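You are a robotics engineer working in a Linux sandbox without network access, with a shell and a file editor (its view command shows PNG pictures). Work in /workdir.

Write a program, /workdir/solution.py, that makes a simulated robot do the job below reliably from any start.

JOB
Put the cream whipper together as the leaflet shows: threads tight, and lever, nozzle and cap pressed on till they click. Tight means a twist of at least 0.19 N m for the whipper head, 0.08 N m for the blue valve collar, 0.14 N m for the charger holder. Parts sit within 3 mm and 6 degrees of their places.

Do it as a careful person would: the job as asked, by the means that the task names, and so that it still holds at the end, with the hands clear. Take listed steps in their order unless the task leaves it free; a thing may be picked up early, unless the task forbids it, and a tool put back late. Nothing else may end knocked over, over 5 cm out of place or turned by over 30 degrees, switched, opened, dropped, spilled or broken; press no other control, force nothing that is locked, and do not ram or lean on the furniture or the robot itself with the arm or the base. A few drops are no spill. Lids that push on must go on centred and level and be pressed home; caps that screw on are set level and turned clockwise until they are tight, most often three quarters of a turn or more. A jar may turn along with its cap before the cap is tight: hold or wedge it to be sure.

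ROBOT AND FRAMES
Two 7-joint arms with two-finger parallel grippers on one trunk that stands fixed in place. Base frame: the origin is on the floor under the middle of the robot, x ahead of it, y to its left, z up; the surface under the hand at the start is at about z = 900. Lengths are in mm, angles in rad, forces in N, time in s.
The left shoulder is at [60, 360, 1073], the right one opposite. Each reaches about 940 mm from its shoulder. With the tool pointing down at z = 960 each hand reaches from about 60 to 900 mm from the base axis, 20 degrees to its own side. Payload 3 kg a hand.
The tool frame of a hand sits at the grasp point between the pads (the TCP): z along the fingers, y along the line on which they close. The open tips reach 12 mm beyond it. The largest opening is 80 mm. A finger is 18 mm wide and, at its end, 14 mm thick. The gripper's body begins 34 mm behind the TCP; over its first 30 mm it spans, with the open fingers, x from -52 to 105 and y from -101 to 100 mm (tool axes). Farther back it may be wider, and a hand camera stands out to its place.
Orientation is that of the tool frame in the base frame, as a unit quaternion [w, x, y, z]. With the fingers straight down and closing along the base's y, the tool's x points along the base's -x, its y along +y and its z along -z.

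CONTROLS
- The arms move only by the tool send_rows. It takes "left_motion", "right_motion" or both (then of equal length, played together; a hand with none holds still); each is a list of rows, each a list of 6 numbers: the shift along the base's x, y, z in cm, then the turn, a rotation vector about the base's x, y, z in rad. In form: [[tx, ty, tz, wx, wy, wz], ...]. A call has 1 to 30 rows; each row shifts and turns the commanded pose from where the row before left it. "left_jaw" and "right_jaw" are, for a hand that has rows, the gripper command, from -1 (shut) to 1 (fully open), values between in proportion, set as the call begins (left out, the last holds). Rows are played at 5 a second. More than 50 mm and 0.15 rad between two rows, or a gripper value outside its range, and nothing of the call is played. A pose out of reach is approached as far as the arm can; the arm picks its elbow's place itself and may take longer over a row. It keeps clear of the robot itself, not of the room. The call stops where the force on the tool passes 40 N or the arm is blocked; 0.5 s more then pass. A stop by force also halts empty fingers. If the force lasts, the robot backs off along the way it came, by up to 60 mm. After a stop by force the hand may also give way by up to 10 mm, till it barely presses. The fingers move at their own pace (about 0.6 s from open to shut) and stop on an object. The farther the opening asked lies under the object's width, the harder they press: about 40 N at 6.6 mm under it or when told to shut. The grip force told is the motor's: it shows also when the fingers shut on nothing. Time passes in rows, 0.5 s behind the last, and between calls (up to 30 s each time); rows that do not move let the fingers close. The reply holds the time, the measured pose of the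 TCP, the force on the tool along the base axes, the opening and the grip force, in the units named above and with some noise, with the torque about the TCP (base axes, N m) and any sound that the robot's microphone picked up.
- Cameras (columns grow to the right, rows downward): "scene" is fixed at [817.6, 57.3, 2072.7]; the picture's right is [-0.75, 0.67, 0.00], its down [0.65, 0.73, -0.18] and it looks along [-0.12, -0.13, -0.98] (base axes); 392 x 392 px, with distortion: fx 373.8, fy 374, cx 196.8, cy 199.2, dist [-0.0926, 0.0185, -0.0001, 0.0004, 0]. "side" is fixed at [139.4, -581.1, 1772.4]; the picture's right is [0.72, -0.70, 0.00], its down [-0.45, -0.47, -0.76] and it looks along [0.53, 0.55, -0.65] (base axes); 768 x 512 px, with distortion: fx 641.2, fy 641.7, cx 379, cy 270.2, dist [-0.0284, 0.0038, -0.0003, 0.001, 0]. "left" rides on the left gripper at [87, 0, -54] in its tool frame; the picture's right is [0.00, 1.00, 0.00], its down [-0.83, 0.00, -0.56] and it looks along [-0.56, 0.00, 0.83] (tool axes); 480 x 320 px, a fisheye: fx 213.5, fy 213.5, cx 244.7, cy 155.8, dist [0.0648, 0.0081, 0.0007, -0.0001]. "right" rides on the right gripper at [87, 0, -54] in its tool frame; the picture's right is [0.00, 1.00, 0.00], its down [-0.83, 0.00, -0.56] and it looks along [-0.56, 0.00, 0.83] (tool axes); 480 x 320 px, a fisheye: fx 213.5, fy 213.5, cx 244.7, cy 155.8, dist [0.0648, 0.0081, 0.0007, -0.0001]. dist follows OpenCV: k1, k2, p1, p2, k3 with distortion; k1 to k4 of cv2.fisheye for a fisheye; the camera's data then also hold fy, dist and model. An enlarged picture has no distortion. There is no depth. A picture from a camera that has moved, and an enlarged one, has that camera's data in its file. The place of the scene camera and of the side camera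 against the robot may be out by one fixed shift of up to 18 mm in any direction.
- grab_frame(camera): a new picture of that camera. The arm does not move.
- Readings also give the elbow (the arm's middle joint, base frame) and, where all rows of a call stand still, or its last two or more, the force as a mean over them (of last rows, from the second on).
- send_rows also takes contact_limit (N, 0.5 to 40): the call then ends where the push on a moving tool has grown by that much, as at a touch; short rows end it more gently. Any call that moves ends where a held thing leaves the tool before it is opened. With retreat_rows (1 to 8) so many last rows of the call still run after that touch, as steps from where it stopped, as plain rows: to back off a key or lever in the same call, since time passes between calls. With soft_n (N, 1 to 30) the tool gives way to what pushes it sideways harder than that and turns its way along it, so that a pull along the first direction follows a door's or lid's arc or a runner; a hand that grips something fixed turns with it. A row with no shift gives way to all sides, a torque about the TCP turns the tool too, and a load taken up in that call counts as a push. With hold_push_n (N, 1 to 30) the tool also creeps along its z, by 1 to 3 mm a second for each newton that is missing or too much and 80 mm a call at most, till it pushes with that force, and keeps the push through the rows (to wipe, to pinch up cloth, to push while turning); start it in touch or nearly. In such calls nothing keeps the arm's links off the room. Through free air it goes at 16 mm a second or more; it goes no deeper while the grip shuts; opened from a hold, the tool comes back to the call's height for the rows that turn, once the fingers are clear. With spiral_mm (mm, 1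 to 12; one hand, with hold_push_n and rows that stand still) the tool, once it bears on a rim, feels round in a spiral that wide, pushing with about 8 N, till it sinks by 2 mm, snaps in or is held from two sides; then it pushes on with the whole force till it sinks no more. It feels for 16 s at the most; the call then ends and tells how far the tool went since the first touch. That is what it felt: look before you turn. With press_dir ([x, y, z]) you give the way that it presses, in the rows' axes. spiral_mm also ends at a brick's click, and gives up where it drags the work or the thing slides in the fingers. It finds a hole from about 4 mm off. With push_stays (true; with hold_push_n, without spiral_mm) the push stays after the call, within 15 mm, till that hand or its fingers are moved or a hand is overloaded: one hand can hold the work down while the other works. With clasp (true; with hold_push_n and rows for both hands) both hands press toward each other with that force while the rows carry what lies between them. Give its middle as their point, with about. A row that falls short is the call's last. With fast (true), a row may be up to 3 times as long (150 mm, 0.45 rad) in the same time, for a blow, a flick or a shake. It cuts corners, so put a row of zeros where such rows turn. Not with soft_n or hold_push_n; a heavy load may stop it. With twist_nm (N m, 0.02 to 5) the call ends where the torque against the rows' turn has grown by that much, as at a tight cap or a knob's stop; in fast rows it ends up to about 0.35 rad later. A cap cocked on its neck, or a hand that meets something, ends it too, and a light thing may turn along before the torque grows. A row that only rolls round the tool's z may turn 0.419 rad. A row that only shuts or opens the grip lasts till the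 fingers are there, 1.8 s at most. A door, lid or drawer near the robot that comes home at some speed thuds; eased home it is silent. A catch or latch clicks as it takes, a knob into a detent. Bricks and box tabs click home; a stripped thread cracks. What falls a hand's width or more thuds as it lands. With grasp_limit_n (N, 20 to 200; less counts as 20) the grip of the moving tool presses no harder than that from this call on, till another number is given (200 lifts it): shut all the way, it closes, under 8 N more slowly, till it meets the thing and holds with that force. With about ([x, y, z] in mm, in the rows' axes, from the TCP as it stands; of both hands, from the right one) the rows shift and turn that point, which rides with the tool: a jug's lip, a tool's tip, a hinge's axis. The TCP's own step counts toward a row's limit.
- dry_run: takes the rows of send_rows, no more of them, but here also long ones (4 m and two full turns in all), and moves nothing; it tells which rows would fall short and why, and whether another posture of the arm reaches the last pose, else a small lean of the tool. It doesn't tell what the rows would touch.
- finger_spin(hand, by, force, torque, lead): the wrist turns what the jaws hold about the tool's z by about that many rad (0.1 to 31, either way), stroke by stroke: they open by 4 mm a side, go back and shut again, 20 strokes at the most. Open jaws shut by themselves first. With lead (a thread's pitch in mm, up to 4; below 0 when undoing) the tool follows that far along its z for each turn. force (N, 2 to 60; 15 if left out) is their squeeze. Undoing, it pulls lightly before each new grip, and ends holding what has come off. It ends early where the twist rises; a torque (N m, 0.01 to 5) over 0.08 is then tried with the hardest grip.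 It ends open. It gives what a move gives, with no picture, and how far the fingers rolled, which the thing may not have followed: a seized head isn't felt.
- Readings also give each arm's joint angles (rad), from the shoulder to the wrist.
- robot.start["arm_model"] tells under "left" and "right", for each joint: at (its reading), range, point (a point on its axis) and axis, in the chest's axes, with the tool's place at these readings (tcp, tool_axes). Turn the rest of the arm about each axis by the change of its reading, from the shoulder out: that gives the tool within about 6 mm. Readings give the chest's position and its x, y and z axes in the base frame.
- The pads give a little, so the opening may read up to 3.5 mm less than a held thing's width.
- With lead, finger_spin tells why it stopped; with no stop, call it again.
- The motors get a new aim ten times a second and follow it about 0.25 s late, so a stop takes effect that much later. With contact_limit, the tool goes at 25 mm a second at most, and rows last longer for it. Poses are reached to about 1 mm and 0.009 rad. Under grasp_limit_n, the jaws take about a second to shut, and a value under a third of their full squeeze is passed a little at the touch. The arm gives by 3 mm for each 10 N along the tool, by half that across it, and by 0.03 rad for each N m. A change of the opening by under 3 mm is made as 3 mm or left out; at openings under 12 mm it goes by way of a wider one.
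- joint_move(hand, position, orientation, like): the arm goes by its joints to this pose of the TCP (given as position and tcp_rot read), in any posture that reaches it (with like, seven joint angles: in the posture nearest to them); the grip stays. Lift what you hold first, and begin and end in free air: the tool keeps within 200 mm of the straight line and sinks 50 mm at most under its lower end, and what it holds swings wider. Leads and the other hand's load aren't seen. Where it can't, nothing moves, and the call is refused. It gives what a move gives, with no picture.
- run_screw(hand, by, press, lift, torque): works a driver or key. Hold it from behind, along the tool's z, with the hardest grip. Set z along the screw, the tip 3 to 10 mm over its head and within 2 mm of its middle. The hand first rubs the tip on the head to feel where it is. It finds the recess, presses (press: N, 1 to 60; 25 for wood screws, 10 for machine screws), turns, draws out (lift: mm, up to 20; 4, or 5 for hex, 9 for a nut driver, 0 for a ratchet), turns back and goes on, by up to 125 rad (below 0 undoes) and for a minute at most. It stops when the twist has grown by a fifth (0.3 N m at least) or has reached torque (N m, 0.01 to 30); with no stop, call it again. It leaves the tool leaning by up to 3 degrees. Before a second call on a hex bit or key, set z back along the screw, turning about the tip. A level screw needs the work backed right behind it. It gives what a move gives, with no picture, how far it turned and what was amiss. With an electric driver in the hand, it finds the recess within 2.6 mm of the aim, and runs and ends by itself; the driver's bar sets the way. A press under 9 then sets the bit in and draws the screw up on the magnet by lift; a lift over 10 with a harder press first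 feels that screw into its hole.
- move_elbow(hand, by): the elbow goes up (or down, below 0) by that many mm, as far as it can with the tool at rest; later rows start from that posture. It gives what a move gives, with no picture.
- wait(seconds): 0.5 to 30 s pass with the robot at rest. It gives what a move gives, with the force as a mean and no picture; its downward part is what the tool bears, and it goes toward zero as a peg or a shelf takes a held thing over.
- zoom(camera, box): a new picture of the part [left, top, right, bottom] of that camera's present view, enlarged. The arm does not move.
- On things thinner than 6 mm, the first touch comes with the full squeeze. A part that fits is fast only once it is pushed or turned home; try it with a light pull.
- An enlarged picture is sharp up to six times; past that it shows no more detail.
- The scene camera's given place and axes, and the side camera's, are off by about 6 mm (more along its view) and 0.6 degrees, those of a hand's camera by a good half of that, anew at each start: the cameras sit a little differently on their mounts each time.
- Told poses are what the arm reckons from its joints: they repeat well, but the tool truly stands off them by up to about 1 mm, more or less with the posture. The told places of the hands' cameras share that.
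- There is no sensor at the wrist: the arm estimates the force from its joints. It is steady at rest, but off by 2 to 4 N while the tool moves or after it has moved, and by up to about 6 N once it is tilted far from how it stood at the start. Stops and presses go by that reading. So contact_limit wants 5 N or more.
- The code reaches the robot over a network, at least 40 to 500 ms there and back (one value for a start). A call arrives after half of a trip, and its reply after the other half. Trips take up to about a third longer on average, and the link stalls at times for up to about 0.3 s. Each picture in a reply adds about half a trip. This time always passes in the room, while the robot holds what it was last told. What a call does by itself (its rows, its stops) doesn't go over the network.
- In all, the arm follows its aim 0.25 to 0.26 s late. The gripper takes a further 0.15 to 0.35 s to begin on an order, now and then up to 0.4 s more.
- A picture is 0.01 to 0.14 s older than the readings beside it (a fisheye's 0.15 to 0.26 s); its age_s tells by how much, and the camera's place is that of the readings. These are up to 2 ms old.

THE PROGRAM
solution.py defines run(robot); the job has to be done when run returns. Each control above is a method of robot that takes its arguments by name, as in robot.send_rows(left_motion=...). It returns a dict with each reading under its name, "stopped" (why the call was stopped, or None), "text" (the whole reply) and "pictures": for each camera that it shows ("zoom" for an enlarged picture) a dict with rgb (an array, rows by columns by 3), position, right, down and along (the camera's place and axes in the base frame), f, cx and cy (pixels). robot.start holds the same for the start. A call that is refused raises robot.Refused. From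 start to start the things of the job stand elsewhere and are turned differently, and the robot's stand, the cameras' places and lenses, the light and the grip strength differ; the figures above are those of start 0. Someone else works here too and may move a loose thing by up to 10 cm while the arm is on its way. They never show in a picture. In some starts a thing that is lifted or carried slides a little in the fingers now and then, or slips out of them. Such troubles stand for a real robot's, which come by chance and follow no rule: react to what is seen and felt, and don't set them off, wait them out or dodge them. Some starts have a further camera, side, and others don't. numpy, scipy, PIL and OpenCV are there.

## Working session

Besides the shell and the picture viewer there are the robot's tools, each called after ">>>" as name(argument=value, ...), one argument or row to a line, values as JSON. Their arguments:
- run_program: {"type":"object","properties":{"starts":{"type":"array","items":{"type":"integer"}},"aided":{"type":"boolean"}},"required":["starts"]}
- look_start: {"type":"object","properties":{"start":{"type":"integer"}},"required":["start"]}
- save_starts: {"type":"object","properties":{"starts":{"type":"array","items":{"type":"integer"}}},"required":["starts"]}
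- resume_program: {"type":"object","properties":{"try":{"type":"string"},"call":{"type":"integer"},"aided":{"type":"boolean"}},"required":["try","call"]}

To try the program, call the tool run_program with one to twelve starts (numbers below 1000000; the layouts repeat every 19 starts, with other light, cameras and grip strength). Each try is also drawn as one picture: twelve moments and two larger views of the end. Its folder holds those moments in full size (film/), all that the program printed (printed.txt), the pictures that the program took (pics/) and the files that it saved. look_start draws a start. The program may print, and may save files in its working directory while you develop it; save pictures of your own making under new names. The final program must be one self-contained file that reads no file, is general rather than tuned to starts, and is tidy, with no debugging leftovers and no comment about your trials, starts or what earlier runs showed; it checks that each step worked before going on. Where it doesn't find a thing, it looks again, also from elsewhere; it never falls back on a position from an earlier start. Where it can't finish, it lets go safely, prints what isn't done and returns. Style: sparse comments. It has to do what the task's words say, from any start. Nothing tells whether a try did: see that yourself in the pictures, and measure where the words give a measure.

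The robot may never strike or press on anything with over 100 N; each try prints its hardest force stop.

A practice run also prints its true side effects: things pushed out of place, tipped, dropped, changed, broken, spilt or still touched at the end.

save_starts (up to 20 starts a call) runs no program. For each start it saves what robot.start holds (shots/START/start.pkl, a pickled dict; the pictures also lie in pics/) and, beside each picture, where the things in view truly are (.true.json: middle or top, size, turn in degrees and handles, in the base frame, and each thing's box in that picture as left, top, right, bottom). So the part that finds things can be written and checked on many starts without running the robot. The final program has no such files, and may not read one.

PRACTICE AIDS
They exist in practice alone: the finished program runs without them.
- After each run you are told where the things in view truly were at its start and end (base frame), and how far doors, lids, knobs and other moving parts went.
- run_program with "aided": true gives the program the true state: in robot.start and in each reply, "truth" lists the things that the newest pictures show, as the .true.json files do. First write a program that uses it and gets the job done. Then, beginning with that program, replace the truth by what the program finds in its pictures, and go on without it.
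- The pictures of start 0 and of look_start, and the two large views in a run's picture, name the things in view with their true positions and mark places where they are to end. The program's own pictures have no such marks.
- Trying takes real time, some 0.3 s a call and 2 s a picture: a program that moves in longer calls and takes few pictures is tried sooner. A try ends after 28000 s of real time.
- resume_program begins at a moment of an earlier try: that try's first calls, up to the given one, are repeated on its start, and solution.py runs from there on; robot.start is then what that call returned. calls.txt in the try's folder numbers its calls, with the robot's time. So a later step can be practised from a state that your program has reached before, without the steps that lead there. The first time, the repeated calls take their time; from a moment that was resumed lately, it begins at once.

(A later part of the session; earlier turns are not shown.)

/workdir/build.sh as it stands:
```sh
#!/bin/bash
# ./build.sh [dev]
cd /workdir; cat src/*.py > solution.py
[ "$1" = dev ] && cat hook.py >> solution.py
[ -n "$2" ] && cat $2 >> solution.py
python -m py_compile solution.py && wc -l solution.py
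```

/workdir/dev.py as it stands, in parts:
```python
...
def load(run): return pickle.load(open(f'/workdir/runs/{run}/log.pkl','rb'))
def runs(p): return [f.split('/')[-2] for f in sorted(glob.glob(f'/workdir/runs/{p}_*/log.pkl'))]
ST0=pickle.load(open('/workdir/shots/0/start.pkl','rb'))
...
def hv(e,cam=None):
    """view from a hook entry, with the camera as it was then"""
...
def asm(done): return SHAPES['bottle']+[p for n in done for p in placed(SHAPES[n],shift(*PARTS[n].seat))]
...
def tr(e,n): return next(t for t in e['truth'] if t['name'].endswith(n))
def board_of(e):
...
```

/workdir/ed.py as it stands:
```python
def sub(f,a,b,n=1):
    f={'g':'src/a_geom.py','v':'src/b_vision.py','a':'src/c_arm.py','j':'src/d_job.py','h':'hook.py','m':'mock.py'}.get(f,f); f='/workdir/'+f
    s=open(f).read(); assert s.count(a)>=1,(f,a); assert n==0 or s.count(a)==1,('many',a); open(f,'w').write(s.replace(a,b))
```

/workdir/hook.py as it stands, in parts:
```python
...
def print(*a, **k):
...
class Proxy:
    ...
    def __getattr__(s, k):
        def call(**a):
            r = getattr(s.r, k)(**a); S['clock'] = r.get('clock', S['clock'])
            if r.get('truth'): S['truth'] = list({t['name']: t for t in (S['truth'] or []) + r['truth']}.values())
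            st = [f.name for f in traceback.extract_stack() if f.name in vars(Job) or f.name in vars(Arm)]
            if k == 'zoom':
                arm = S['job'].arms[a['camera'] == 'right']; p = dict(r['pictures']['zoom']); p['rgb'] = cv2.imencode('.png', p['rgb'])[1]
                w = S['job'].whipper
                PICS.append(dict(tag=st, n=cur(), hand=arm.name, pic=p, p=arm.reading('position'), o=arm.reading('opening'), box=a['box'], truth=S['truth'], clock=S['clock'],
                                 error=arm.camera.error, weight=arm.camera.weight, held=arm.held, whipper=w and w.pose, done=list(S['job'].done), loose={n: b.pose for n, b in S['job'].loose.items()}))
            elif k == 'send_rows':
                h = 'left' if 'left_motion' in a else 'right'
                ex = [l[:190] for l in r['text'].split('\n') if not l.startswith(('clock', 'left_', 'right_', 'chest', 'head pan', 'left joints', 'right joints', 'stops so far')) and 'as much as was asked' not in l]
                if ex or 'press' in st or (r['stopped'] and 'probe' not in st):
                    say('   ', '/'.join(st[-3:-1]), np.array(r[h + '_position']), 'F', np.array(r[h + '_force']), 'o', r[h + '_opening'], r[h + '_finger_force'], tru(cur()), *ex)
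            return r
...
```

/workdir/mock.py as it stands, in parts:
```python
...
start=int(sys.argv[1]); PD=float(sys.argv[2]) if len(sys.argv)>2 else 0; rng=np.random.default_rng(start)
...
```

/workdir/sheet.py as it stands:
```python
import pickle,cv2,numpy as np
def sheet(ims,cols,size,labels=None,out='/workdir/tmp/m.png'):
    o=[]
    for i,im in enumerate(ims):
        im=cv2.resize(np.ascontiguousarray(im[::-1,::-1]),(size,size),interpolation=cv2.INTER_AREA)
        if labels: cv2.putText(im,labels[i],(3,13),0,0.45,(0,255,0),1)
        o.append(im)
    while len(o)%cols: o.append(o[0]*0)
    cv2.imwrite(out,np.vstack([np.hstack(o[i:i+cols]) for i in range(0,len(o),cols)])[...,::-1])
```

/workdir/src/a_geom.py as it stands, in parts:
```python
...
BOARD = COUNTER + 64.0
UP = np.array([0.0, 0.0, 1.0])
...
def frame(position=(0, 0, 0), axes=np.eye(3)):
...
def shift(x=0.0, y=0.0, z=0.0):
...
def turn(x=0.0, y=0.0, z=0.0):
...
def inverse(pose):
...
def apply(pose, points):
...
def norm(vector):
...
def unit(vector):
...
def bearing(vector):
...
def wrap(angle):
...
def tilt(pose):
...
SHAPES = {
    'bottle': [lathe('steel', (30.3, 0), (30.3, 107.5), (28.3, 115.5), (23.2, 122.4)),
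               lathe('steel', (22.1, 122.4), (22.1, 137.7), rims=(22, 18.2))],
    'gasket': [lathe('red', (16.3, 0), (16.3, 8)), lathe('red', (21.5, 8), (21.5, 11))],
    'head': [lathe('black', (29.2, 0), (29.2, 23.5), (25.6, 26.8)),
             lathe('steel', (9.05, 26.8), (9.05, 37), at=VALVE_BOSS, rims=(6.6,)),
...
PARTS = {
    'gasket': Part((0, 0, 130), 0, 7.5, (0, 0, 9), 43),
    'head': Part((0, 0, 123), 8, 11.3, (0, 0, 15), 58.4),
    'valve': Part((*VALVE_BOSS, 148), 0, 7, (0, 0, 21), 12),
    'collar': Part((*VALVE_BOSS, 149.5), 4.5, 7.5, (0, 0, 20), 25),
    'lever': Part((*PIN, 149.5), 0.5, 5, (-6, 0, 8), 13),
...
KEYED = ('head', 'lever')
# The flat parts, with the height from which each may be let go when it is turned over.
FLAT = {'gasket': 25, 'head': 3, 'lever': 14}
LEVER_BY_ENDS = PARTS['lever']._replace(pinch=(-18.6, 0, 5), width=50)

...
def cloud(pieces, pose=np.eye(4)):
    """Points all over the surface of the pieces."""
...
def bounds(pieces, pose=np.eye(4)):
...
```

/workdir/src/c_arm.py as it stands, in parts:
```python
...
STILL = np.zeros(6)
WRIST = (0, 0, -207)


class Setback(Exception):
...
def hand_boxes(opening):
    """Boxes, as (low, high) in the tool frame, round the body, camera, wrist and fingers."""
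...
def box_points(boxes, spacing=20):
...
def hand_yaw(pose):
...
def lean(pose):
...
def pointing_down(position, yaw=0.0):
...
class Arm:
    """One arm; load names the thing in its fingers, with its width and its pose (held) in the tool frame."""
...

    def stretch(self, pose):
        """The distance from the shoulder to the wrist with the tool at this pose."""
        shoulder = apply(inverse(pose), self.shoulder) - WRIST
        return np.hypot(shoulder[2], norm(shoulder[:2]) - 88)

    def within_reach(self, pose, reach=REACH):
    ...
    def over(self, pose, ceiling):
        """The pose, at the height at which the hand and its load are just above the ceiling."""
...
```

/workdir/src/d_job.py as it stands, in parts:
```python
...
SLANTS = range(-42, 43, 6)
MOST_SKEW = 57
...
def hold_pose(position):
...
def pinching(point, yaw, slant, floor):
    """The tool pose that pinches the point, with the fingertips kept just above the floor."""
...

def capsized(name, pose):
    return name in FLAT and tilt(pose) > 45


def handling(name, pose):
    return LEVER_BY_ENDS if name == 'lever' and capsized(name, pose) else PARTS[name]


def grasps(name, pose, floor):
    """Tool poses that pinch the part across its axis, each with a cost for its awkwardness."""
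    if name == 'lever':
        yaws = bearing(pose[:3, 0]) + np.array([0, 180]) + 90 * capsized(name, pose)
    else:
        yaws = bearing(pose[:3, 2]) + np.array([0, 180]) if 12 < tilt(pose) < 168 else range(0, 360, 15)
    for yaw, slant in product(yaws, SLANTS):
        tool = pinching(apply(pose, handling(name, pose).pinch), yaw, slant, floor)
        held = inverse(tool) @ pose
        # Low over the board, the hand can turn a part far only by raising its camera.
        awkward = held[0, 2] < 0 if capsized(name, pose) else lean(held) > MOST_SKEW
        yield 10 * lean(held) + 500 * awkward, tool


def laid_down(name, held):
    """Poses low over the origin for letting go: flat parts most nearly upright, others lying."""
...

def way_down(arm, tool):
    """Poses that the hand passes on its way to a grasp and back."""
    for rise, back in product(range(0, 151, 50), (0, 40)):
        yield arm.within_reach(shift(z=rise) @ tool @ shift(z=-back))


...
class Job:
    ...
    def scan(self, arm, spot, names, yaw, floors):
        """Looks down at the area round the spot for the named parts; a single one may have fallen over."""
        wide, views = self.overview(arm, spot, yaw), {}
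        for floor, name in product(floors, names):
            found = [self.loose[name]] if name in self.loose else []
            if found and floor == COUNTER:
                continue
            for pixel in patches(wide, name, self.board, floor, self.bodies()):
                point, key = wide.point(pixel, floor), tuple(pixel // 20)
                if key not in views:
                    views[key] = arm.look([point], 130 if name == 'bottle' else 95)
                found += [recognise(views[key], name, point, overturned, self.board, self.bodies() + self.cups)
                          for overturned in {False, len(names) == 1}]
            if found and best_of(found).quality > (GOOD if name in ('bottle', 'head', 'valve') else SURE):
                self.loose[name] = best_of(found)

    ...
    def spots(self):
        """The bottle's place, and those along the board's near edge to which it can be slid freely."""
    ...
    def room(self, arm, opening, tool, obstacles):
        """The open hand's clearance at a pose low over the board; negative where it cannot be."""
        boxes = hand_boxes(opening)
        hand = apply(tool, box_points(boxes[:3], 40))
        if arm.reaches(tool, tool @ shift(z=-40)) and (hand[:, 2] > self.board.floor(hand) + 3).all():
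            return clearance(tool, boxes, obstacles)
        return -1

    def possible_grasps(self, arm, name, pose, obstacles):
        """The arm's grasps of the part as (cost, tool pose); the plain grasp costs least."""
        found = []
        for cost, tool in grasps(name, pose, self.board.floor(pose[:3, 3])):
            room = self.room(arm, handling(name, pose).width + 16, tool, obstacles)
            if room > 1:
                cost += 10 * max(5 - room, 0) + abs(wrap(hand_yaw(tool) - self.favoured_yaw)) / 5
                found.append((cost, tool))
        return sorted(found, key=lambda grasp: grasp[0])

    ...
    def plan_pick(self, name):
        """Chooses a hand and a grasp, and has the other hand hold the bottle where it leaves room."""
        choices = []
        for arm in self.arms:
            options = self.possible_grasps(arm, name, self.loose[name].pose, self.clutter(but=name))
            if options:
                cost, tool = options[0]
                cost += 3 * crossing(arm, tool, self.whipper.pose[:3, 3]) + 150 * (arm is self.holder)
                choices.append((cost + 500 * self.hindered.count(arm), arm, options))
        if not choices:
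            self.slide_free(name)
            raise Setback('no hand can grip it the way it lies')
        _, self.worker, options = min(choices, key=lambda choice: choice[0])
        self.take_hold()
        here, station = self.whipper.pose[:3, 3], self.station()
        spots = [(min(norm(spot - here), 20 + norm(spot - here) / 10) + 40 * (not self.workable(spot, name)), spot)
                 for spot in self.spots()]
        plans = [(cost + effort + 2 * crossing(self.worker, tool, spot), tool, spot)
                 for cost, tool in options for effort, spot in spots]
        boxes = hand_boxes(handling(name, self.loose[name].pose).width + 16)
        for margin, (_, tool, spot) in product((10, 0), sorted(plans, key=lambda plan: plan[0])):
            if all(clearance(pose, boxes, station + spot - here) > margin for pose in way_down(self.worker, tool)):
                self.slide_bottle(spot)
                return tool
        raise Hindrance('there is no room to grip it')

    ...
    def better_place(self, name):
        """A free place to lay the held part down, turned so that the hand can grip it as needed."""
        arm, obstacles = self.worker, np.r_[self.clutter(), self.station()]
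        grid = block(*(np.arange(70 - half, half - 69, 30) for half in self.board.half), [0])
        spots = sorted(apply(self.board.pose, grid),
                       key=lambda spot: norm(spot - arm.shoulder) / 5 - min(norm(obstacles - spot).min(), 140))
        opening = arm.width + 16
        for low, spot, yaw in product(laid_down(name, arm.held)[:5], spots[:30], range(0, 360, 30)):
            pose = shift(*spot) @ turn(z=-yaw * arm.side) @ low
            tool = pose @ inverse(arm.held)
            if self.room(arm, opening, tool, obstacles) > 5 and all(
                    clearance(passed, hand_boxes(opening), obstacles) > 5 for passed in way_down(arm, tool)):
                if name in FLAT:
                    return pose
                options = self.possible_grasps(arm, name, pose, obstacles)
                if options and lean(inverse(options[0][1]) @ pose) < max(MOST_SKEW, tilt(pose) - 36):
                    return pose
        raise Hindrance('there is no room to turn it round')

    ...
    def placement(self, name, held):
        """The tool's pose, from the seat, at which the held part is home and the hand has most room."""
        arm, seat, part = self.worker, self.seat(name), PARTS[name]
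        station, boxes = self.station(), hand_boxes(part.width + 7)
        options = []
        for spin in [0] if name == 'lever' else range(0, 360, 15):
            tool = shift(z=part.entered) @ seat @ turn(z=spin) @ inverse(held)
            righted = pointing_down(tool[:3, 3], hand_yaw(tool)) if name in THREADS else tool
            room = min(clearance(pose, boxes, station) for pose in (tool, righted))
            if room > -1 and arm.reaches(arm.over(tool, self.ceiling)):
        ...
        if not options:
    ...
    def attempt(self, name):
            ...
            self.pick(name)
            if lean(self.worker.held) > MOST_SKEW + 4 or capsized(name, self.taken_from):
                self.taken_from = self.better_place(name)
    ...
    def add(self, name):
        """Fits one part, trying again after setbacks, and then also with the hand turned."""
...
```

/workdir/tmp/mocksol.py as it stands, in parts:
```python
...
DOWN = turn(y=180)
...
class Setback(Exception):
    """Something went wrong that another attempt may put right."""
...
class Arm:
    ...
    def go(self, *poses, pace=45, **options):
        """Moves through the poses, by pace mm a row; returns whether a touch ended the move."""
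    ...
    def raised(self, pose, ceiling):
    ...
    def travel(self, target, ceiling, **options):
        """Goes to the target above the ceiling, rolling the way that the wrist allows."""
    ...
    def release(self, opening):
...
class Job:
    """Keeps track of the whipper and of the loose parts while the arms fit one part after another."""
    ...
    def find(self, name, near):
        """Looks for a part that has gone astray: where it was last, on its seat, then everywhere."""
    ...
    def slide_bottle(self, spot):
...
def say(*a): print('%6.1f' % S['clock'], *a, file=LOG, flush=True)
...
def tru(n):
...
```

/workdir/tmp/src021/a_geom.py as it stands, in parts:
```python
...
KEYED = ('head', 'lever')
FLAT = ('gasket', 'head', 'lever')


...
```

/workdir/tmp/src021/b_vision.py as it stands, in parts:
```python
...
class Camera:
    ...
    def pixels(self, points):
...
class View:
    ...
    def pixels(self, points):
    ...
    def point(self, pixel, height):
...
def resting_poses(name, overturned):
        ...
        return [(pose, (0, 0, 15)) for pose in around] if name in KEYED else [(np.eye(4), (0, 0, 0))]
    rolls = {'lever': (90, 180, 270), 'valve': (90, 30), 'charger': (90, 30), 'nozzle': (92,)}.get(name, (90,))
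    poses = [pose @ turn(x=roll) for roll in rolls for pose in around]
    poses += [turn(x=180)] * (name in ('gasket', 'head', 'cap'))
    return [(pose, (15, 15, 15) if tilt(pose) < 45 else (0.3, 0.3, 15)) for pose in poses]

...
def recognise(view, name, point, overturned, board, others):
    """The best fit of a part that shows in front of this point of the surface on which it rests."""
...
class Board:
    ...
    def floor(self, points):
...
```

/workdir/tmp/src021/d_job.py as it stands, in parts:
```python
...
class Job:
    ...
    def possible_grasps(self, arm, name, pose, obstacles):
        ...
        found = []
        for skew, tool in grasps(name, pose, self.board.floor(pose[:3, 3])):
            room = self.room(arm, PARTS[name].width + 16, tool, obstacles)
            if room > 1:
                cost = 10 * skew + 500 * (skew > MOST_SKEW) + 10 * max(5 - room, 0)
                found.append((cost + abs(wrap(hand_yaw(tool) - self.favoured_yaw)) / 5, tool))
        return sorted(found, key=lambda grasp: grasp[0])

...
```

View /workdir/tmp/m.png

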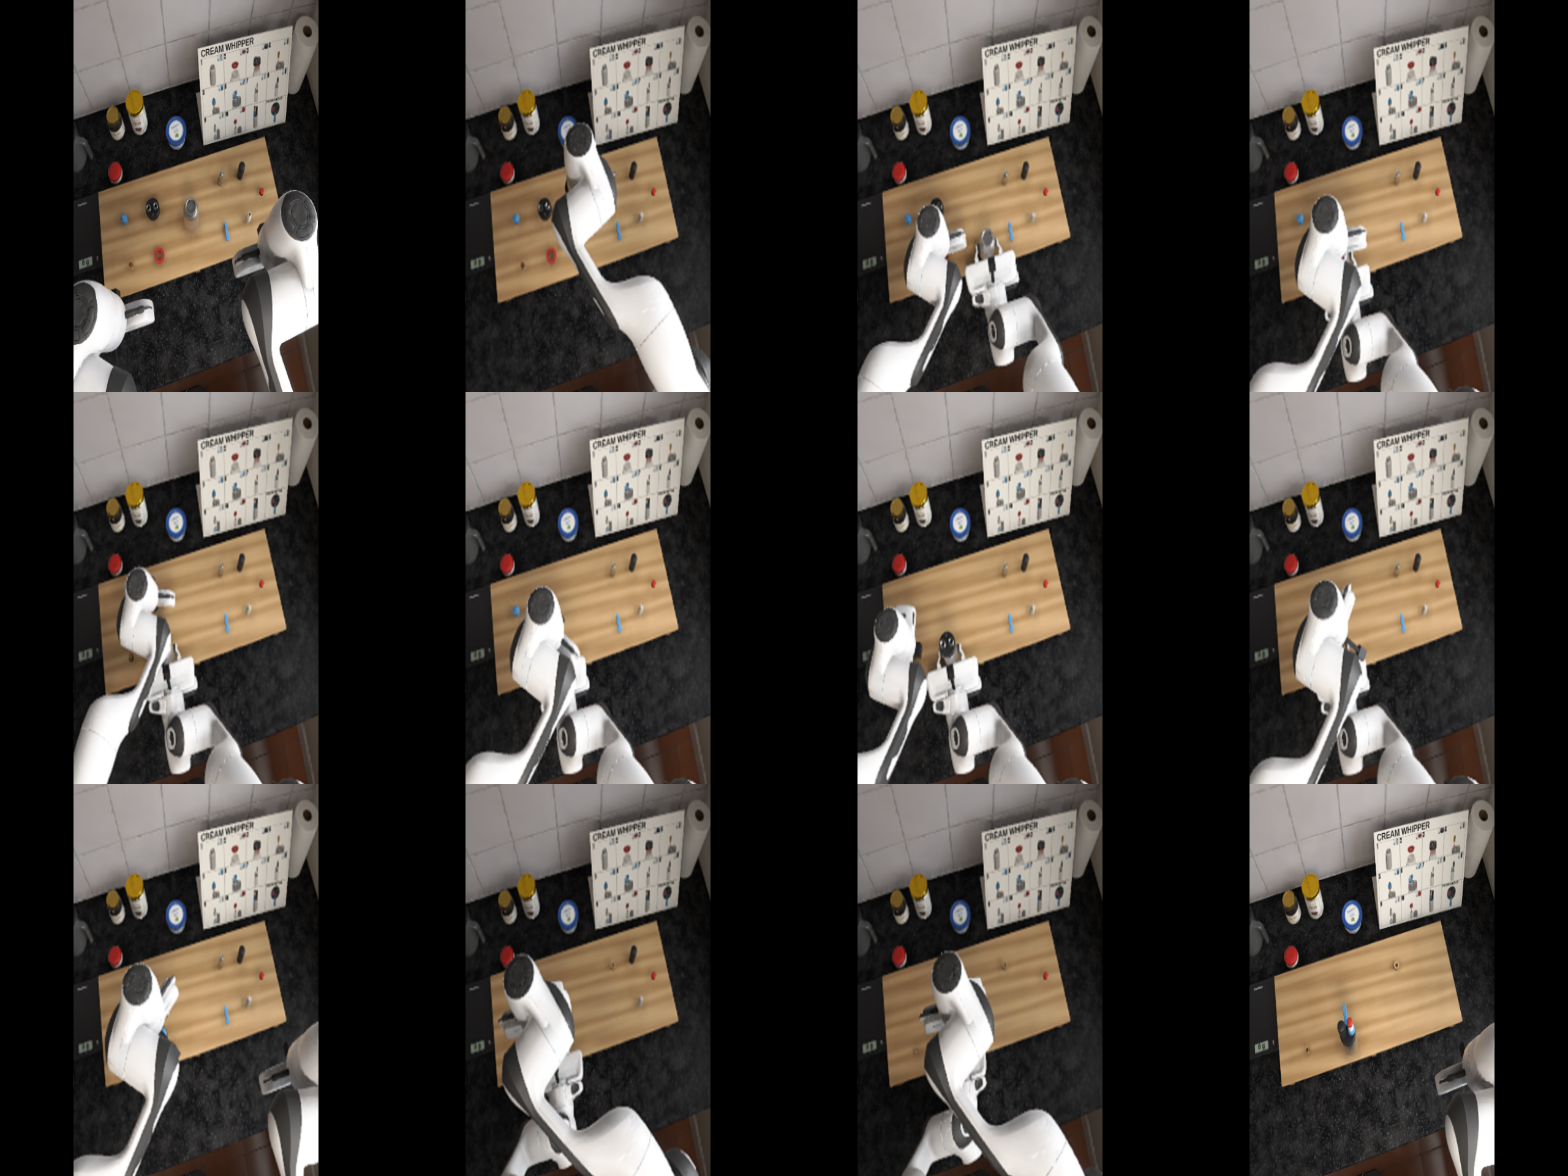

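```bash
cd /workdir && export PYTHONPATH=.:$PYTHONPATH OMP_NUM_THREADS=1 OPENBLAS_NUM_THREADS=1 && cat > tmp/e6.py <<'EOF'
from ed import sub
import re
sub('g', '''# The flat parts, with the height from which each may be let go when it is turned over.
FLAT = {'gasket': 25, 'head': 3, 'lever': 14}
''', '''FLAT = ('gasket', 'head', 'lever')
''')
s = open('src/d_job.py').read()
a, b = s.index('def capsized'), s.index('def way_down')
s = s[:a] + '''def handling(name, pose):
    """How the part is gripped: a lever that has fallen over is taken by its ends, to be righted."""
    return LEVER_BY_ENDS if name == 'lever' and tilt(pose) > 45 else PARTS[name]


def grasps(name, pose, floor):
    """Tool poses that pinch the part across its axis, each with its skew against that axis."""
    part = handling(name, pose)
    if name == 'lever':
        yaws = bearing(pose[:3, 0]) + np.array([90, 270] if part is LEVER_BY_ENDS else [0, 180])
    else:
        yaws = bearing(pose[:3, 2]) + np.array([0, 180]) if 12 < tilt(pose) < 168 else range(0, 360, 15)
    for yaw, slant in product(yaws, SLANTS):
        tool = pinching(apply(pose, part.pinch), yaw, slant, floor)
        yield lean(inverse(tool) @ pose), tool


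''' + s[b:]
open('src/d_job.py', 'w').write(s)
sub('j', '''        for cost, tool in grasps(name, pose, self.board.floor(pose[:3, 3])):
''', '''        for skew, tool in grasps(name, pose, self.board.floor(pose[:3, 3])):
''')
sub('j', '''                cost += 10 * max(5 - room, 0) + abs(wrap(hand_yaw(tool) - self.favoured_yaw)) / 5
                found.append((cost, tool))
''', '''                cost = 10 * skew + 500 * (skew > MOST_SKEW) + 10 * max(5 - room, 0)
                found.append((cost + abs(wrap(hand_yaw(tool) - self.favoured_yaw)) / 5, tool))
''')
sub('j', '''        opening = arm.width + 16
        for low, spot, yaw in product(laid_down(name, arm.held)[:5], spots[:30], range(0, 360, 30)):
            pose = shift(*spot) @ turn(z=-yaw * arm.side) @ low
            tool = pose @ inverse(arm.held)
            if self.room(arm, opening, tool, obstacles) > 5 and all(
                    clearance(passed, hand_boxes(opening), obstacles) > 5 for passed in way_down(arm, tool)):
''', '''        aim, opening = 180 if name in FLAT else 90, arm.width + 20
        slants = sorted(SLANTS, key=lambda slant: abs(tilt(turn(y=slant) @ arm.held) - aim))
        for slant, spot, yaw in product(slants[:5], spots[:30], range(0, 360, 30)):
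            pose = pointing_down(spot, -yaw * arm.side) @ turn(y=slant) @ arm.held
            pose = shift(z=BOARD - bounds(SHAPES[name], pose)[0][2]) @ pose
            tool = pose @ inverse(arm.held)
            if self.room(arm, opening, tool, obstacles) > 5 and way_is_free(arm, opening, tool, obstacles, 5):
''')
sub('j', '''def way_down(arm, tool):
    """Poses that the hand passes on its way to a grasp and back."""
    for rise, back in product(range(0, 151, 50), (0, 40)):
        yield arm.within_reach(shift(z=rise) @ tool @ shift(z=-back))
''', '''def way_is_free(arm, opening, tool, obstacles, margin):
    """Whether the hand gets down to the pose and back up again."""
    way = (shift(z=rise) @ tool @ shift(z=-back) for rise, back in product(range(0, 151, 50), (0, 40)))
    return all(arm.clearance(arm.within_reach(pose), opening, obstacles) > margin for pose in way)
''')
sub('j', '''        boxes = hand_boxes(handling(name, self.loose[name].pose).width + 16)
''', '''        opening = handling(name, self.loose[name].pose).width + 16
''')
sub('j', '''            if all(clearance(pose, boxes, station + spot - here) > margin for pose in way_down(self.worker, tool)):
''', '''            if way_is_free(self.worker, opening, tool, station + spot - here, margin):
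''')
sub('j', '''        boxes = hand_boxes(opening)
        hand = apply(tool, box_points(boxes[:3], 40))
''', '''        hand = apply(tool, box_points(hand_boxes(opening)[:3], 40))
''')
sub('j', '''            return clearance(tool, boxes, obstacles)
''', '''            return arm.clearance(tool, opening, obstacles)
''')
sub('j', '''        station, boxes = self.station(), hand_boxes(part.width + 7)
        options = []
''', '''        station, options = self.station(), []
''')
sub('j', "room = min(clearance(pose, boxes, station) for pose in (tool, righted))", "room = min(arm.clearance(pose, part.width + 7, station) for pose in (tool, righted))")
sub('j', "if lean(self.worker.held) > MOST_SKEW + 4 or capsized(name, self.taken_from):", "if lean(self.worker.held) > (8 if name == 'lever' else MOST_SKEW + 4):")
sub('a', '''WRIST = (0, 0, -207)
''', '''WRIST = (0, 0, -207)
FOREARM_BOX = np.array([((-200, -92, -52), (52, 92, 52))])
''')
sub('a', '''    def stretch(self, pose):
        """The distance from the shoulder to the wrist with the tool at this pose."""
        shoulder = apply(inverse(pose), self.shoulder) - WRIST
        return np.hypot(shoulder[2], norm(shoulder[:2]) - 88)
''', '''    def hinge(self, pose):
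        """Where the forearm ends with the tool at this pose."""
        return apply(pose, WRIST + 88 * unit(apply(inverse(pose), self.shoulder) * (1, 1, 0)))

    def stretch(self, pose):
        return norm(self.hinge(pose) - self.shoulder)

    def clearance(self, pose, opening, points):
        """How far the points are from the hand and the forearm, which bulges toward the other arm."""
        along = unit(self.hinge(pose) - self.shoulder - 150 * UP)
        across = unit(np.cross(along, pose[:3, 2]))
        forearm = frame(self.hinge(pose) - 38 * self.side * across, np.c_[along, across, np.cross(along, across)])
        return min(clearance(pose, hand_boxes(opening), points), clearance(forearm, FOREARM_BOX, points))
''')
sub('v', '''    rolls = {'lever': (90, 180, 270), 'valve': (90, 30), 'charger': (90, 30), 'nozzle': (92,)}.get(name, (90,))
    poses = [pose @ turn(x=roll) for roll in rolls for pose in around]
    poses += [turn(x=180)] * (name in ('gasket', 'head', 'cap'))
''', '''    rolls = {'lever': (90, 180, 270), 'valve': (90, 30), 'charger': (90, 30), 'nozzle': (92,)}.get(name, (90,))
    poses = [pose @ turn(x=roll) for roll in rolls for pose in around] + [turn(x=180)] * (name == 'cap')
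''')
sub('j', "for overturned in {False, len(names) == 1}]", "for overturned in {False, len(names) == 1 and name != 'gasket'}]")
sub('h', "'stops so far')", "'stops so far', 'hardest press')")
EOF
python tmp/e6.py && cat > tmp/t_fore.py <<'EOF'
from dev import *
class R: start=ST0
A={h:Arm(R,h,{}) for h in('left','right')}
def station(b,done): 
    return np.r_[cloud(asm(done),shift(*b,964)@turn(z=180))[::3],apply(hold_pose(b),box_points(hand_boxes(60)))]
for s in (18,-18):
  for z in (1030,1010,997):
    T=pointing_down((666,-183,z),149)@turn(y=s); print(s,z,round(A['left'].stretch(T)),A['left'].clearance(T,29,station((576,-34),['gasket','head'])))
EOF
python tmp/t_fore.py; cat > tmp/t_rec.py <<'EOF'
from dev import *
for r in runs('022')+['021_start118','021_start114']:
    L=load(r); B=None
    for e in L:
        try: B=board_of(e); break
        except StopIteration: pass
    seen=set()
    for i,e in enumerate(L):
        if 'scan' in e['tag'] and 'overview' not in e['tag'] and 'find' in e['tag'] and e['n']==sys.argv[1]:
            n=e['n']; t=tr(e,n); v=hv(e); pt=v.point(np.array([240,240.]),BOARD); u=v.pixels(np.array(t['centre']))
            key=(round(t['tilt']/20),round(t['yaw']/20))
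            if norm(u-240)>40 or key in seen: continue
            seen.add(key)
            a,b=[recognise(v,n,pt,o,B,[]) for o in(False,True)]
            print(r[-3:],n,'true t%d'%t['tilt'],'up %.2f'%a.quality,'over %.2f t%.0f'%(b.quality,tilt(b.pose)),end=' | ',flush=True)
EOF
(timeout 500 python tmp/t_rec.py head > tmp/o4.txt 2>&1 & timeout 500 python tmp/t_rec.py lever > tmp/o8.txt 2>&1; wait); cat tmp/o4.txt; echo; cat tmp/o8.txt
```

```text
18 1030 679 24.54388686000243
18 1010 676 6.6584841192670865
18 997 674 -5.82564665038376
-18 1030 813 67.66761781278865
-18 1010 809 51.8766854453836
-18 997 806 41.47078310986171
122 head true t0 up 0.72 over 0.30 t90 | 122 head true t130 up 0.27 over 0.37 t90 | 123 head true t0 up 0.76 over 0.31 t90 | 123 head true t90 up 0.24 over 0.57 t90 | 123 head true t0 up 0.75 over 0.32 t90 | 124 head true t0 up 0.68 over 0.31 t90 | 125 head true t0 up 0.80 over 0.34 t90 | 125 head true t0 up 0.78 over 0.33 t90 | 126 head true t0 up 0.77 over 0.31 t90 | 126 head true t90 up 0.24 over 0.57 t90 | 127 head true t0 up 0.63 over 0.26 t90 | 127 head true t180 up 0.47 over 0.33 t90 | 127 head true t180 up 0.47 over 0.30 t90 | 127 head true t147 up 0.21 over 0.26 t90 | 128 head true t0 up 0.68 over 0.30 t90 | 133 head true t0 up 0.80 over 0.28 t90 | 133 head true t90 up 0.20 over 0.59 t90 | 133 head true t0 up 0.75 over 0.29 t90 | 118 head true t0 up 0.73 over 0.29 t90 | 
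123 lever true t0 up 0.98 over 0.77 t180 | 123 lever true t0 up 1.00 over 0.77 t180 | 124 lever true t0 up 0.95 over 0.82 t180 | 125 lever true t0 up 1.00 over 0.79 t180 | 125 lever true t0 up 1.00 over 0.81 t180 | 125 lever true t0 up 1.00 over 0.69 t180 | 126 lever true t0 up 1.00 over 0.84 t180 | 126 lever true t0 up 1.00 over 0.76 t180 | 128 lever true t0 up 0.94 over 0.94 t180 | 128 lever true t0 up 0.80 over 0.59 t180 | 133 lever true t0 up 0.99 over 0.77 t180 | 114 lever true t90 up 0.45 over 0.83 t90 | 114 lever true t90 up 0.42 over 0.99 t90 | 
```

```bash
cd /workdir && export PYTHONPATH=.:$PYTHONPATH OMP_NUM_THREADS=1 OPENBLAS_NUM_THREADS=1 && cat > tmp/e7.py <<'EOF'
from ed import sub
sub('v', '''    rolls = {'lever': (90, 180, 270), 'valve': (90, 30), 'charger': (90, 30), 'nozzle': (92,)}.get(name, (90,))
    poses = [pose @ turn(x=roll) for roll in rolls for pose in around] + [turn(x=180)] * (name == 'cap')
    return [(pose, (15, 15, 15) if tilt(pose) < 45 else (0.3, 0.3, 15)) for pose in poses]
''', '''    return [(spin @ pose, (15, 15, 15) if tilt(pose) < 45 else (0.3, 0.3, 15))
            for pose, spin in product(FALLEN[name], around)]
''')
sub('g', '''LEVER_BY_ENDS =''', '''ON_SIDE, ASLANT, ON_TOP = turn(x=90), turn(x=30), turn(x=180)
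FALLEN = {'head': [ON_SIDE], 'valve': [ON_SIDE, ASLANT], 'collar': [ON_SIDE], 'charger': [ON_SIDE, ASLANT],
          'lever': [ON_SIDE, turn(x=-90), ON_TOP @ turn(y=11.6)], 'holder': [ON_SIDE],
          'nozzle': [turn(x=92)], 'cap': [ON_SIDE, ON_TOP]}
LEVER_BY_ENDS =''')
sub('j', "len(names) == 1 and name != 'gasket'}", "len(names) == 1 and name in FALLEN}")
sub('m', "dict(lever=[90,180,270],gasket=[180],head=[90,180]).get(n,[90])))", "dict(lever=[90,270],gasket=[0],head=[90]).get(n,[90])))")
EOF
python tmp/e7.py; cat > tmp/stage4.py <<'EOF'
# practice only: the lever is let fall from a tilted hand, again and again
for n in list(PARTS):
    if n != 'lever': del PARTS[n]
_add, _attempt = Job.add, Job.attempt
def add(j, name):
    S['rng'] = np.random.default_rng(int(j.robot.start['left_position'][0] * 10))
    while S['clock'] < 520:
        try: _add(j, name)
        except StopIteration: pass
        j.find(name, j.worker.pose[:3, 3])
    raise Setback('practice over')
Job.add = add
def set_on(j, name):
    rng, arm = S['rng'], j.worker
    goal = np.r_[j.board.pose[:2, 3] + (-40, 170 * arm.side) + rng.normal(0, 15, 2), 1150]
    if norm(goal[:2] - j.whipper.pose[:2, 3]) < 150:
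        arm.go(arm.raised(arm.pose, j.ceiling)); j.slide_bottle(min(j.spots(), key=lambda s: abs(norm(goal[:2] - s[:2]) - 170)))
    arm.travel(pointing_down(goal), j.ceiling)
    arm.go(shift(*goal) @ turn(x=-arm.side * rng.uniform(45, 72)) @ DOWN)
    arm.release(30); arm.go(pointing_down(goal + 20 * UP))
    say('STAGED drop', tru(name))
    raise StopIteration
Job.set_on = set_on
EOF
./build.sh dev; cp solution.py tmp/mocksol.py; ./build.sh dev tmp/stage4.py; (SOL=/workdir/tmp/mocksol.py ONLY=head,lever timeout 570 python mock.py 10 > tmp/o4.txt 2>&1 & SOL=/workdir/tmp/mocksol.py ONLY=lever timeout 570 python mock.py 4 > tmp/o8.txt 2>&1; wait); tail -40 tmp/o4.txt | cut -c1-200; echo; tail -40 tmp/o8.txt | cut -c1-200; grep PLAN tmp/m4/log.txt | cut -c1-70
```

```text
1523 solution.py
1546 solution.py
gasket: in place (+0.2 mm)
landed head [757.9 163.3 993.2] tilt 90.0 dir -11 bottle [627. -30.]
head: the head is not in the fingers
head: it has to be gripped from another side
released head tilt 42 fall -0 [648.1 180.  996.9] yaw 0 lean 42
WARN hands left head [ 627.1  -30.  1115. ] -0.26501122357520046 42.0 ['fasten', 'screw']
head: tight at 0.25 N m (+0.2 mm)
WARN hands left valve [ 627.   -30.  1127.2] -2.289092051029229 42.00000000000014 ['assemble', 'face_lever_away']
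WARN hands right valve [ 625.  -30. 1019.] -0.20186458150192266 -180.0 ['assemble', 'face_lever_away']
valve: in place (+0.2 mm)
collar: tight at 0.25 N m (+0.2 mm)
landed lever [ 617.5 -168.8  971.1] tilt 90.00000000000001 dir -52 bottle [627.  30.]
lever: the lever is not in the fingers
lever: it has to be gripped from another side
released lever tilt 30 fall -0 [ 650.5 -330.   973.9] yaw 0 lean 30
lever: clicked on (+0.2 mm)
charger: in place (+0.2 mm)
holder: tight at 0.25 N m (+0.2 mm)
nozzle: clicked on (+0.2 mm)
cap: clicked on (+0.2 mm)
The whipper is assembled.

gasket: in place (+0.2 mm)
WARN hands left head [ 624.1  -36.4 1115. ] -0.22301255137854525 41.99999999999997 ['fasten', 'screw']
head: tight at 0.25 N m (+0.2 mm)
WARN hands left valve [ 624.   -36.4 1127.2] -2.3318954798244818 42.00000000000003 ['assemble', 'face_lever_away']
WARN hands right valve [ 622.   -36.4 1019. ] -0.2058399842070031 -180.0 ['assemble', 'face_lever_away']
valve: in place (+0.2 mm)
collar: tight at 0.25 N m (+0.2 mm)
landed lever [ 658.8 -314.8  964. ] tilt 1.7075472925031877e-06 dir 0 bottle [623.8 -20.9]
lever: the lever is not in the fingers
lever: clicked on (+0.3 mm)
charger: in place (+0.2 mm)
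holder: tight at 0.25 N m (+0.2 mm)
nozzle: clicked on (+0.2 mm)
cap: clicked on (+0.2 mm)
The whipper is assembled.
  52.0 PLAN gasket left yaw 0 lean 0 bottle [ 624.9 -185.9] | bottle 6
 107.6 PLAN head left yaw -60 lean 12 bottle [624.  -36.3] | bottle 62
 217.7 PLAN valve left yaw -105 lean 0 bottle [624.  -36.4] | bottle 6
 263.7 PLAN collar left yaw 0 lean 0 bottle [623.8 -20.9] | bottle 623
 387.9 PLAN lever right yaw 0 lean 0 bottle [623.8 -20.9] | bottle 623
 420.0 PLAN lever right yaw 5 lean 0 bottle [623.8 -20.9] | bottle 623
 475.2 PLAN charger right yaw 0 lean 0 bottle [623.8 -20.9] | bottle 6
 522.8 PLAN holder right yaw 0 lean 0 bottle [624.1 -65.9] | bottle 62
 623.0 PLAN nozzle right yaw 0 lean 0 bottle [624.2 -66. ] | bottle 62
 674.9 PLAN cap right yaw 0 lean 0 bottle [624.2 -65.9] | bottle 624,-
```

>>> run_program(
  starts=[129,130,131,132,134,135],
  aided=true,
)

```text
start 129: the program ran to its end; ended at 536 s after 261 calls; force stops 0; side effects: none; picture: runs/023_start129/film.png
truly, at the start (base frame, mm): whipper bottle middle [660.0, -60.0, 1033.0], turned -90.0 degrees; red gasket middle [600.0, 90.0, 969.0], turned -90.0 degrees; brass valve middle [600.0, 210.0, 977.0], turned -90.0 degrees; cream charger middle [745.0, -210.0, 997.0], turned -90.0 degrees; whipper head middle [730.0, 95.0, 982.0], turned -90.0 degrees; blue valve collar middle [730.0, 220.0, 983.0], turned -90.0 degrees; blue lever middle [601.0, -200.0, 972.0], turned -90.0 degrees; charger holder middle [745.0, -300.0, 1000.0], turned -90.0 degrees; white nozzle middle [615.0, -300.0, 986.0], turned -90.0 degrees; red nozzle cap middle [675.0, -380.0, 972.0], turned -90.0 degrees
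truly, at the end (base frame, mm): whipper bottle middle [581.0, -83.0, 1033.0], turned -94.0 degrees; red gasket middle [600.0, 90.0, 969.0], turned -90.0 degrees; brass valve middle [600.0, 210.0, 977.0], turned -90.0 degrees; cream charger middle [745.0, -210.0, 997.0], turned -90.0 degrees; whipper head middle [730.0, 95.0, 982.0], turned -90.0 degrees; blue valve collar middle [730.0, 220.0, 983.0], turned -90.0 degrees; blue lever middle [638.0, -187.0, 969.0], turned -148.0 degrees; charger holder middle [745.0, -300.0, 1000.0], turned -90.0 degrees; white nozzle middle [615.0, -300.0, 986.0], turned -90.0 degrees; red nozzle cap middle [675.0, -380.0, 972.0], turned -90.0 degrees; kitchen scale tare button middle [664.0, 365.0, 919.0], slid to -0.0 (shut 0.0, open 2.0); silicone spatula middle [590.0, 620.0, 906.0], turned -90.0 degrees
truly, parts that move: kitchen scale tare button slides from 0 (shut) to 2 (open) mm: -0 at the start, -0 to -0 on the way, -0 at the end; dial turns from 0 (shut) to 355 (open) degrees: 0 at the start, 0 to 0 on the way, 0 at the end
lever: it has to be gripped from another side
lever: it has to be gripped from another side
lever: it has to be gripped from another side
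lever: it has to be gripped from another side
lever: it has to be gripped from another side
lever: it has to be gripped from another side
lever: it has to be gripped from another side
Stopped: practice over.
Not fitted: lever.

start 130: the program ran to its end; ended at 591 s after 274 calls; force stops 0; side effects: none; picture: runs/023_start130/film.png
truly, at the start (base frame, mm): whipper bottle middle [660.0, -10.0, 1033.0], turned -90.0 degrees; red gasket middle [600.0, 140.0, 969.0], turned -90.0 degrees; brass valve middle [600.0, 260.0, 977.0], turned -90.0 degrees; cream charger middle [745.0, -160.0, 997.0], turned -90.0 degrees; whipper head middle [730.0, 145.0, 982.0], turned -90.0 degrees; blue valve collar middle [730.0, 270.0, 983.0], turned -90.0 degrees; blue lever middle [601.0, -150.0, 972.0], turned -90.0 degrees; charger holder middle [745.0, -250.0, 1000.0], turned -90.0 degrees; white nozzle middle [615.0, -250.0, 986.0], turned -90.0 degrees; red nozzle cap middle [675.0, -330.0, 972.0], turned -90.0 degrees; pastry board middle [685.0, -10.0, 938.0], turned -90.0 degrees; kitchen scale tare button middle [664.0, 415.0, 919.0], slid to -0.0 (shut 0.0, open 2.0)
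truly, at the end (base frame, mm): whipper bottle middle [576.0, 63.0, 1033.0], turned -90.0 degrees; red gasket middle [600.0, 140.0, 969.0], turned -90.0 degrees; brass valve middle [600.0, 260.0, 977.0], turned -90.0 degrees; cream charger middle [745.0, -160.0, 997.0], turned -90.0 degrees; whipper head middle [730.0, 145.0, 982.0], turned -90.0 degrees; blue valve collar middle [730.0, 270.0, 983.0], turned -90.0 degrees; blue lever middle [636.0, -192.0, 972.0], turned 99.0 degrees; charger holder middle [745.0, -250.0, 1000.0], turned -90.0 degrees; white nozzle middle [615.0, -250.0, 986.0], turned -90.0 degrees; red nozzle cap middle [675.0, -330.0, 972.0], turned -90.0 degrees; kitchen scale tare button middle [664.0, 415.0, 919.0], slid to -0.0 (shut 0.0, open 2.0)
truly, parts that move: kitchen scale tare button slides from 0 (shut) to 2 (open) mm: -0 at the start, -0 to -0 on the way, -0 at the end; dial turns from 0 (shut) to 355 (open) degrees: 0 at the start, 0 to 0 on the way, 0 at the end
lever: it has to be gripped from another side
lever: it has to be gripped from another side
lever: it has to be gripped from another side
lever: no hand can grip it the way it lies
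lever: no hand can grip it the way it lies
lever: no hand can grip it the way it lies
lever: it has to be gripped from another side
lever: it has to be gripped from another side
lever: it has to be gripped from another side
lever: it has to be gripped from another side
lever: it has to be gripped from another side
Stopped: practice over.
Not fitted: lever.

start 131: the program ran to its end; ended at 649 s after 302 calls; force stops 0; side effects: none; picture: runs/023_start131/film.png
truly, at the start (base frame, mm): whipper bottle middle [660.0, -60.0, 1033.0], turned -90.0 degrees; red gasket middle [600.0, 90.0, 969.0], turned -90.0 degrees; brass valve middle [600.0, 210.0, 977.0], turned -90.0 degrees; cream charger middle [745.0, -210.0, 997.0], turned -90.0 degrees; whipper head middle [730.0, 95.0, 982.0], turned -90.0 degrees; blue valve collar middle [730.0, 220.0, 983.0], turned -90.0 degrees; blue lever middle [601.0, -200.0, 972.0], turned -90.0 degrees; charger holder middle [745.0, -300.0, 1000.0], turned -90.0 degrees; white nozzle middle [615.0, -300.0, 986.0], turned -90.0 degrees; red nozzle cap middle [675.0, -380.0, 972.0], turned -90.0 degrees; pastry board middle [685.0, -60.0, 938.0], turned -90.0 degrees
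truly, at the end (base frame, mm): whipper bottle middle [575.0, -248.0, 1033.0], turned -91.0 degrees; red gasket middle [600.0, 90.0, 969.0], turned -90.0 degrees; brass valve middle [600.0, 210.0, 977.0], turned -90.0 degrees; cream charger middle [746.0, -214.0, 997.0], turned -90.0 degrees; whipper head middle [730.0, 95.0, 982.0], turned -90.0 degrees; blue valve collar middle [730.0, 220.0, 983.0], turned -90.0 degrees; blue lever middle [641.0, 64.0, 969.0], turned -1.0 degrees; charger holder middle [745.0, -300.0, 1000.0], turned -90.0 degrees; white nozzle middle [615.0, -300.0, 986.0], turned -90.0 degrees; red nozzle cap middle [675.0, -380.0, 972.0], turned -90.0 degrees; kitchen scale tare button middle [664.0, 365.0, 919.0], slid to -0.0 (shut 0.0, open 2.0); silicone spatula middle [590.0, 620.0, 906.0], turned -90.0 degrees
truly, parts that move: kitchen scale tare button slides from 0 (shut) to 2 (open) mm: -0 at the start, -0 to -0 on the way, -0 at the end; dial turns from 0 (shut) to 355 (open) degrees: 0 at the start, 0 to 0 on the way, 0 at the end
lever: it has to be gripped from another side
lever: it has to be gripped from another side
lever: it has to be gripped from another side
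lever: it has to be gripped from another side
lever: it has to be gripped from another side
lever: it has to be gripped from another side
lever: it has to be gripped from another side
Stopped: practice over.
Not fitted: lever.

start 132: the program ran to its end; ended at 571 s after 313 calls; force stops 0; side effects: none; picture: runs/023_start132/film.png
truly, at the start (base frame, mm): whipper bottle middle [660.0, -110.0, 1033.0], turned -90.0 degrees; red gasket middle [600.0, 40.0, 969.0], turned -90.0 degrees; brass valve middle [600.0, 160.0, 977.0], turned -90.0 degrees; cream charger middle [745.0, -260.0, 997.0], turned -90.0 degrees; whipper head middle [730.0, 45.0, 982.0], turned -90.0 degrees; blue valve collar middle [730.0, 170.0, 983.0], turned -90.0 degrees; blue lever middle [601.0, -250.0, 972.0], turned -90.0 degrees; charger holder middle [745.0, -350.0, 1000.0], turned -90.0 degrees; white nozzle middle [615.0, -350.0, 986.0], turned -90.0 degrees; red nozzle cap middle [675.0, -430.0, 972.0], turned -90.0 degrees; kitchen scale tare button middle [664.0, 315.0, 919.0], slid to -0.0 (shut 0.0, open 2.0); kitchen scale middle [750.0, 370.0, 909.0], turned -90.0 degrees
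truly, at the end (base frame, mm): whipper bottle middle [579.0, -25.0, 1033.0], turned -90.0 degrees; red gasket middle [600.0, 40.0, 969.0], turned -90.0 degrees; brass valve middle [600.0, 160.0, 977.0], turned -90.0 degrees; cream charger middle [745.0, -260.0, 997.0], turned -90.0 degrees; whipper head middle [730.0, 45.0, 982.0], turned -90.0 degrees; blue valve collar middle [730.0, 170.0, 983.0], turned -90.0 degrees; blue lever middle [682.0, -214.0, 972.0], turned -15.0 degrees; charger holder middle [745.0, -350.0, 1000.0], turned -90.0 degrees; white nozzle middle [615.0, -350.0, 986.0], turned -90.0 degrees; red nozzle cap middle [675.0, -430.0, 972.0], turned -90.0 degrees; silicone spatula middle [590.0, 570.0, 906.0], turned -90.0 degrees; kitchen scale tare button middle [664.0, 315.0, 919.0], slid to -0.0 (shut 0.0, open 2.0)
truly, parts that move: kitchen scale tare button slides from 0 (shut) to 2 (open) mm: -0 at the start, -0 to -0 on the way, -0 at the end; dial turns from 0 (shut) to 355 (open) degrees: 0 at the start, 0 to 0 on the way, 0 at the end
lever: the lever is not in the fingers
lever: it has to be gripped from another side
lever: it has to be gripped from another side
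lever: the lever is not in the fingers
lever: it has to be gripped from another side
lever: it has to be gripped from another side
lever: the lever is not in the fingers
lever: it has to be gripped from another side
lever: it has to be gripped from another side
lever: it has to be gripped from another side
lever: the lever is not in the fingers
lever: it has to be gripped from another side
lever: it has to be gripped from another side
Stopped: practice over.
Not fitted: lever.

start 134: the program ran to its end; ended at 561 s after 260 calls; force stops 0; side effects: none; picture: runs/023_start134/film.png
truly, at the start (base frame, mm): whipper bottle middle [660.0, -60.0, 1033.0], turned -90.0 degrees; red gasket middle [600.0, 90.0, 969.0], turned -90.0 degrees; brass valve middle [600.0, 210.0, 977.0], turned -90.0 degrees; cream charger middle [745.0, -210.0, 997.0], turned -90.0 degrees; whipper head middle [730.0, 95.0, 982.0], turned -90.0 degrees; blue valve collar middle [730.0, 220.0, 983.0], turned -90.0 degrees; blue lever middle [601.0, -200.0, 972.0], turned -90.0 degrees; charger holder middle [745.0, -300.0, 1000.0], turned -90.0 degrees; white nozzle middle [615.0, -300.0, 986.0], turned -90.0 degrees; red nozzle cap middle [675.0, -380.0, 972.0], turned -90.0 degrees; pastry board middle [685.0, -60.0, 938.0], turned -90.0 degrees
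truly, at the end (base frame, mm): whipper bottle middle [573.0, 23.0, 1033.0], turned -90.0 degrees; red gasket middle [600.0, 90.0, 969.0], turned -90.0 degrees; brass valve middle [600.0, 210.0, 977.0], turned -90.0 degrees; cream charger middle [745.0, -210.0, 997.0], turned -90.0 degrees; whipper head middle [730.0, 95.0, 982.0], turned -90.0 degrees; blue valve collar middle [730.0, 220.0, 983.0], turned -90.0 degrees; blue lever middle [657.0, -171.0, 969.0], turned 127.0 degrees; charger holder middle [745.0, -300.0, 1000.0], turned -90.0 degrees; white nozzle middle [615.0, -300.0, 986.0], turned -90.0 degrees; red nozzle cap middle [675.0, -380.0, 972.0], turned -90.0 degrees; kitchen scale tare button middle [664.0, 365.0, 919.0], slid to -0.0 (shut 0.0, open 2.0); silicone spatula middle [590.0, 620.0, 906.0], turned -90.0 degrees
truly, parts that move: kitchen scale tare button slides from 0 (shut) to 2 (open) mm: -0 at the start, -0 to -0 on the way, -0 at the end; dial turns from 0 (shut) to 355 (open) degrees: 0 at the start, 0 to 0 on the way, 0 at the end
lever: it has to be gripped from another side
lever: it has to be gripped from another side
lever: it has to be gripped from another side
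lever: it has to be gripped from another side
lever: the lever is not in the fingers
lever: it has to be gripped from another side
lever: it has to be gripped from another side
lever: it has to be gripped from another side
Stopped: practice over.
Not fitted: lever.

start 135: the program ran to its end; ended at 491 s after 220 calls; force stops 0; side effects: none; picture: runs/023_start135/film.png
truly, at the start (base frame, mm): whipper bottle middle [660.0, -10.0, 1033.0], turned -90.0 degrees; red gasket middle [600.0, 140.0, 969.0], turned -90.0 degrees; brass valve middle [600.0, 260.0, 977.0], turned -90.0 degrees; cream charger middle [745.0, -160.0, 997.0], turned -90.0 degrees; whipper head middle [730.0, 145.0, 982.0], turned -90.0 degrees; blue valve collar middle [730.0, 270.0, 983.0], turned -90.0 degrees; blue lever middle [601.0, -150.0, 972.0], turned -90.0 degrees; charger holder middle [745.0, -250.0, 1000.0], turned -90.0 degrees; white nozzle middle [615.0, -250.0, 986.0], turned -90.0 degrees; red nozzle cap middle [675.0, -330.0, 972.0], turned -90.0 degrees; kitchen scale tare button middle [664.0, 415.0, 919.0], slid to -0.0 (shut 0.0, open 2.0); pastry board middle [685.0, -10.0, 938.0], turned -90.0 degrees
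truly, at the end (base frame, mm): whipper bottle middle [583.0, 7.0, 1033.0], turned -90.0 degrees; red gasket middle [600.0, 140.0, 969.0], turned -90.0 degrees; brass valve middle [600.0, 260.0, 977.0], turned -90.0 degrees; cream charger middle [745.0, -160.0, 997.0], turned -90.0 degrees; whipper head middle [730.0, 145.0, 982.0], turned -90.0 degrees; blue valve collar middle [730.0, 270.0, 983.0], turned -90.0 degrees; blue lever middle [645.0, -173.0, 971.0], turned 15.0 degrees; charger holder middle [745.0, -250.0, 1000.0], turned -90.0 degrees; white nozzle middle [615.0, -250.0, 986.0], turned -90.0 degrees; red nozzle cap middle [675.0, -330.0, 972.0], turned -90.0 degrees; kitchen scale tare button middle [664.0, 415.0, 919.0], slid to -0.0 (shut 0.0, open 2.0)
truly, parts that move: kitchen scale tare button slides from 0 (shut) to 2 (open) mm: -0 at the start, -0 to -0 on the way, -0 at the end; dial turns from 0 (shut) to 355 (open) degrees: 0 at the start, 0 to 0 on the way, 0 at the end
lever: it has to be gripped from another side
lever: it has to be gripped from another side
lever: it has to be gripped from another side
lever: it has to be gripped from another side
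lever: it has to be gripped from another side
lever: no hand can grip it the way it lies
lever: there is no room to grip it
lever: there is no room to grip it
lever: there is no room to grip it
lever: there is no room to grip it
lever: there is no room to grip it
lever: there is no room to grip it
lever: there is no room to grip it
lever: there is no room to grip it
lever: there is no room to grip it
Stopped: the lever could not be found or fitted.
Not fitted: lever.
```

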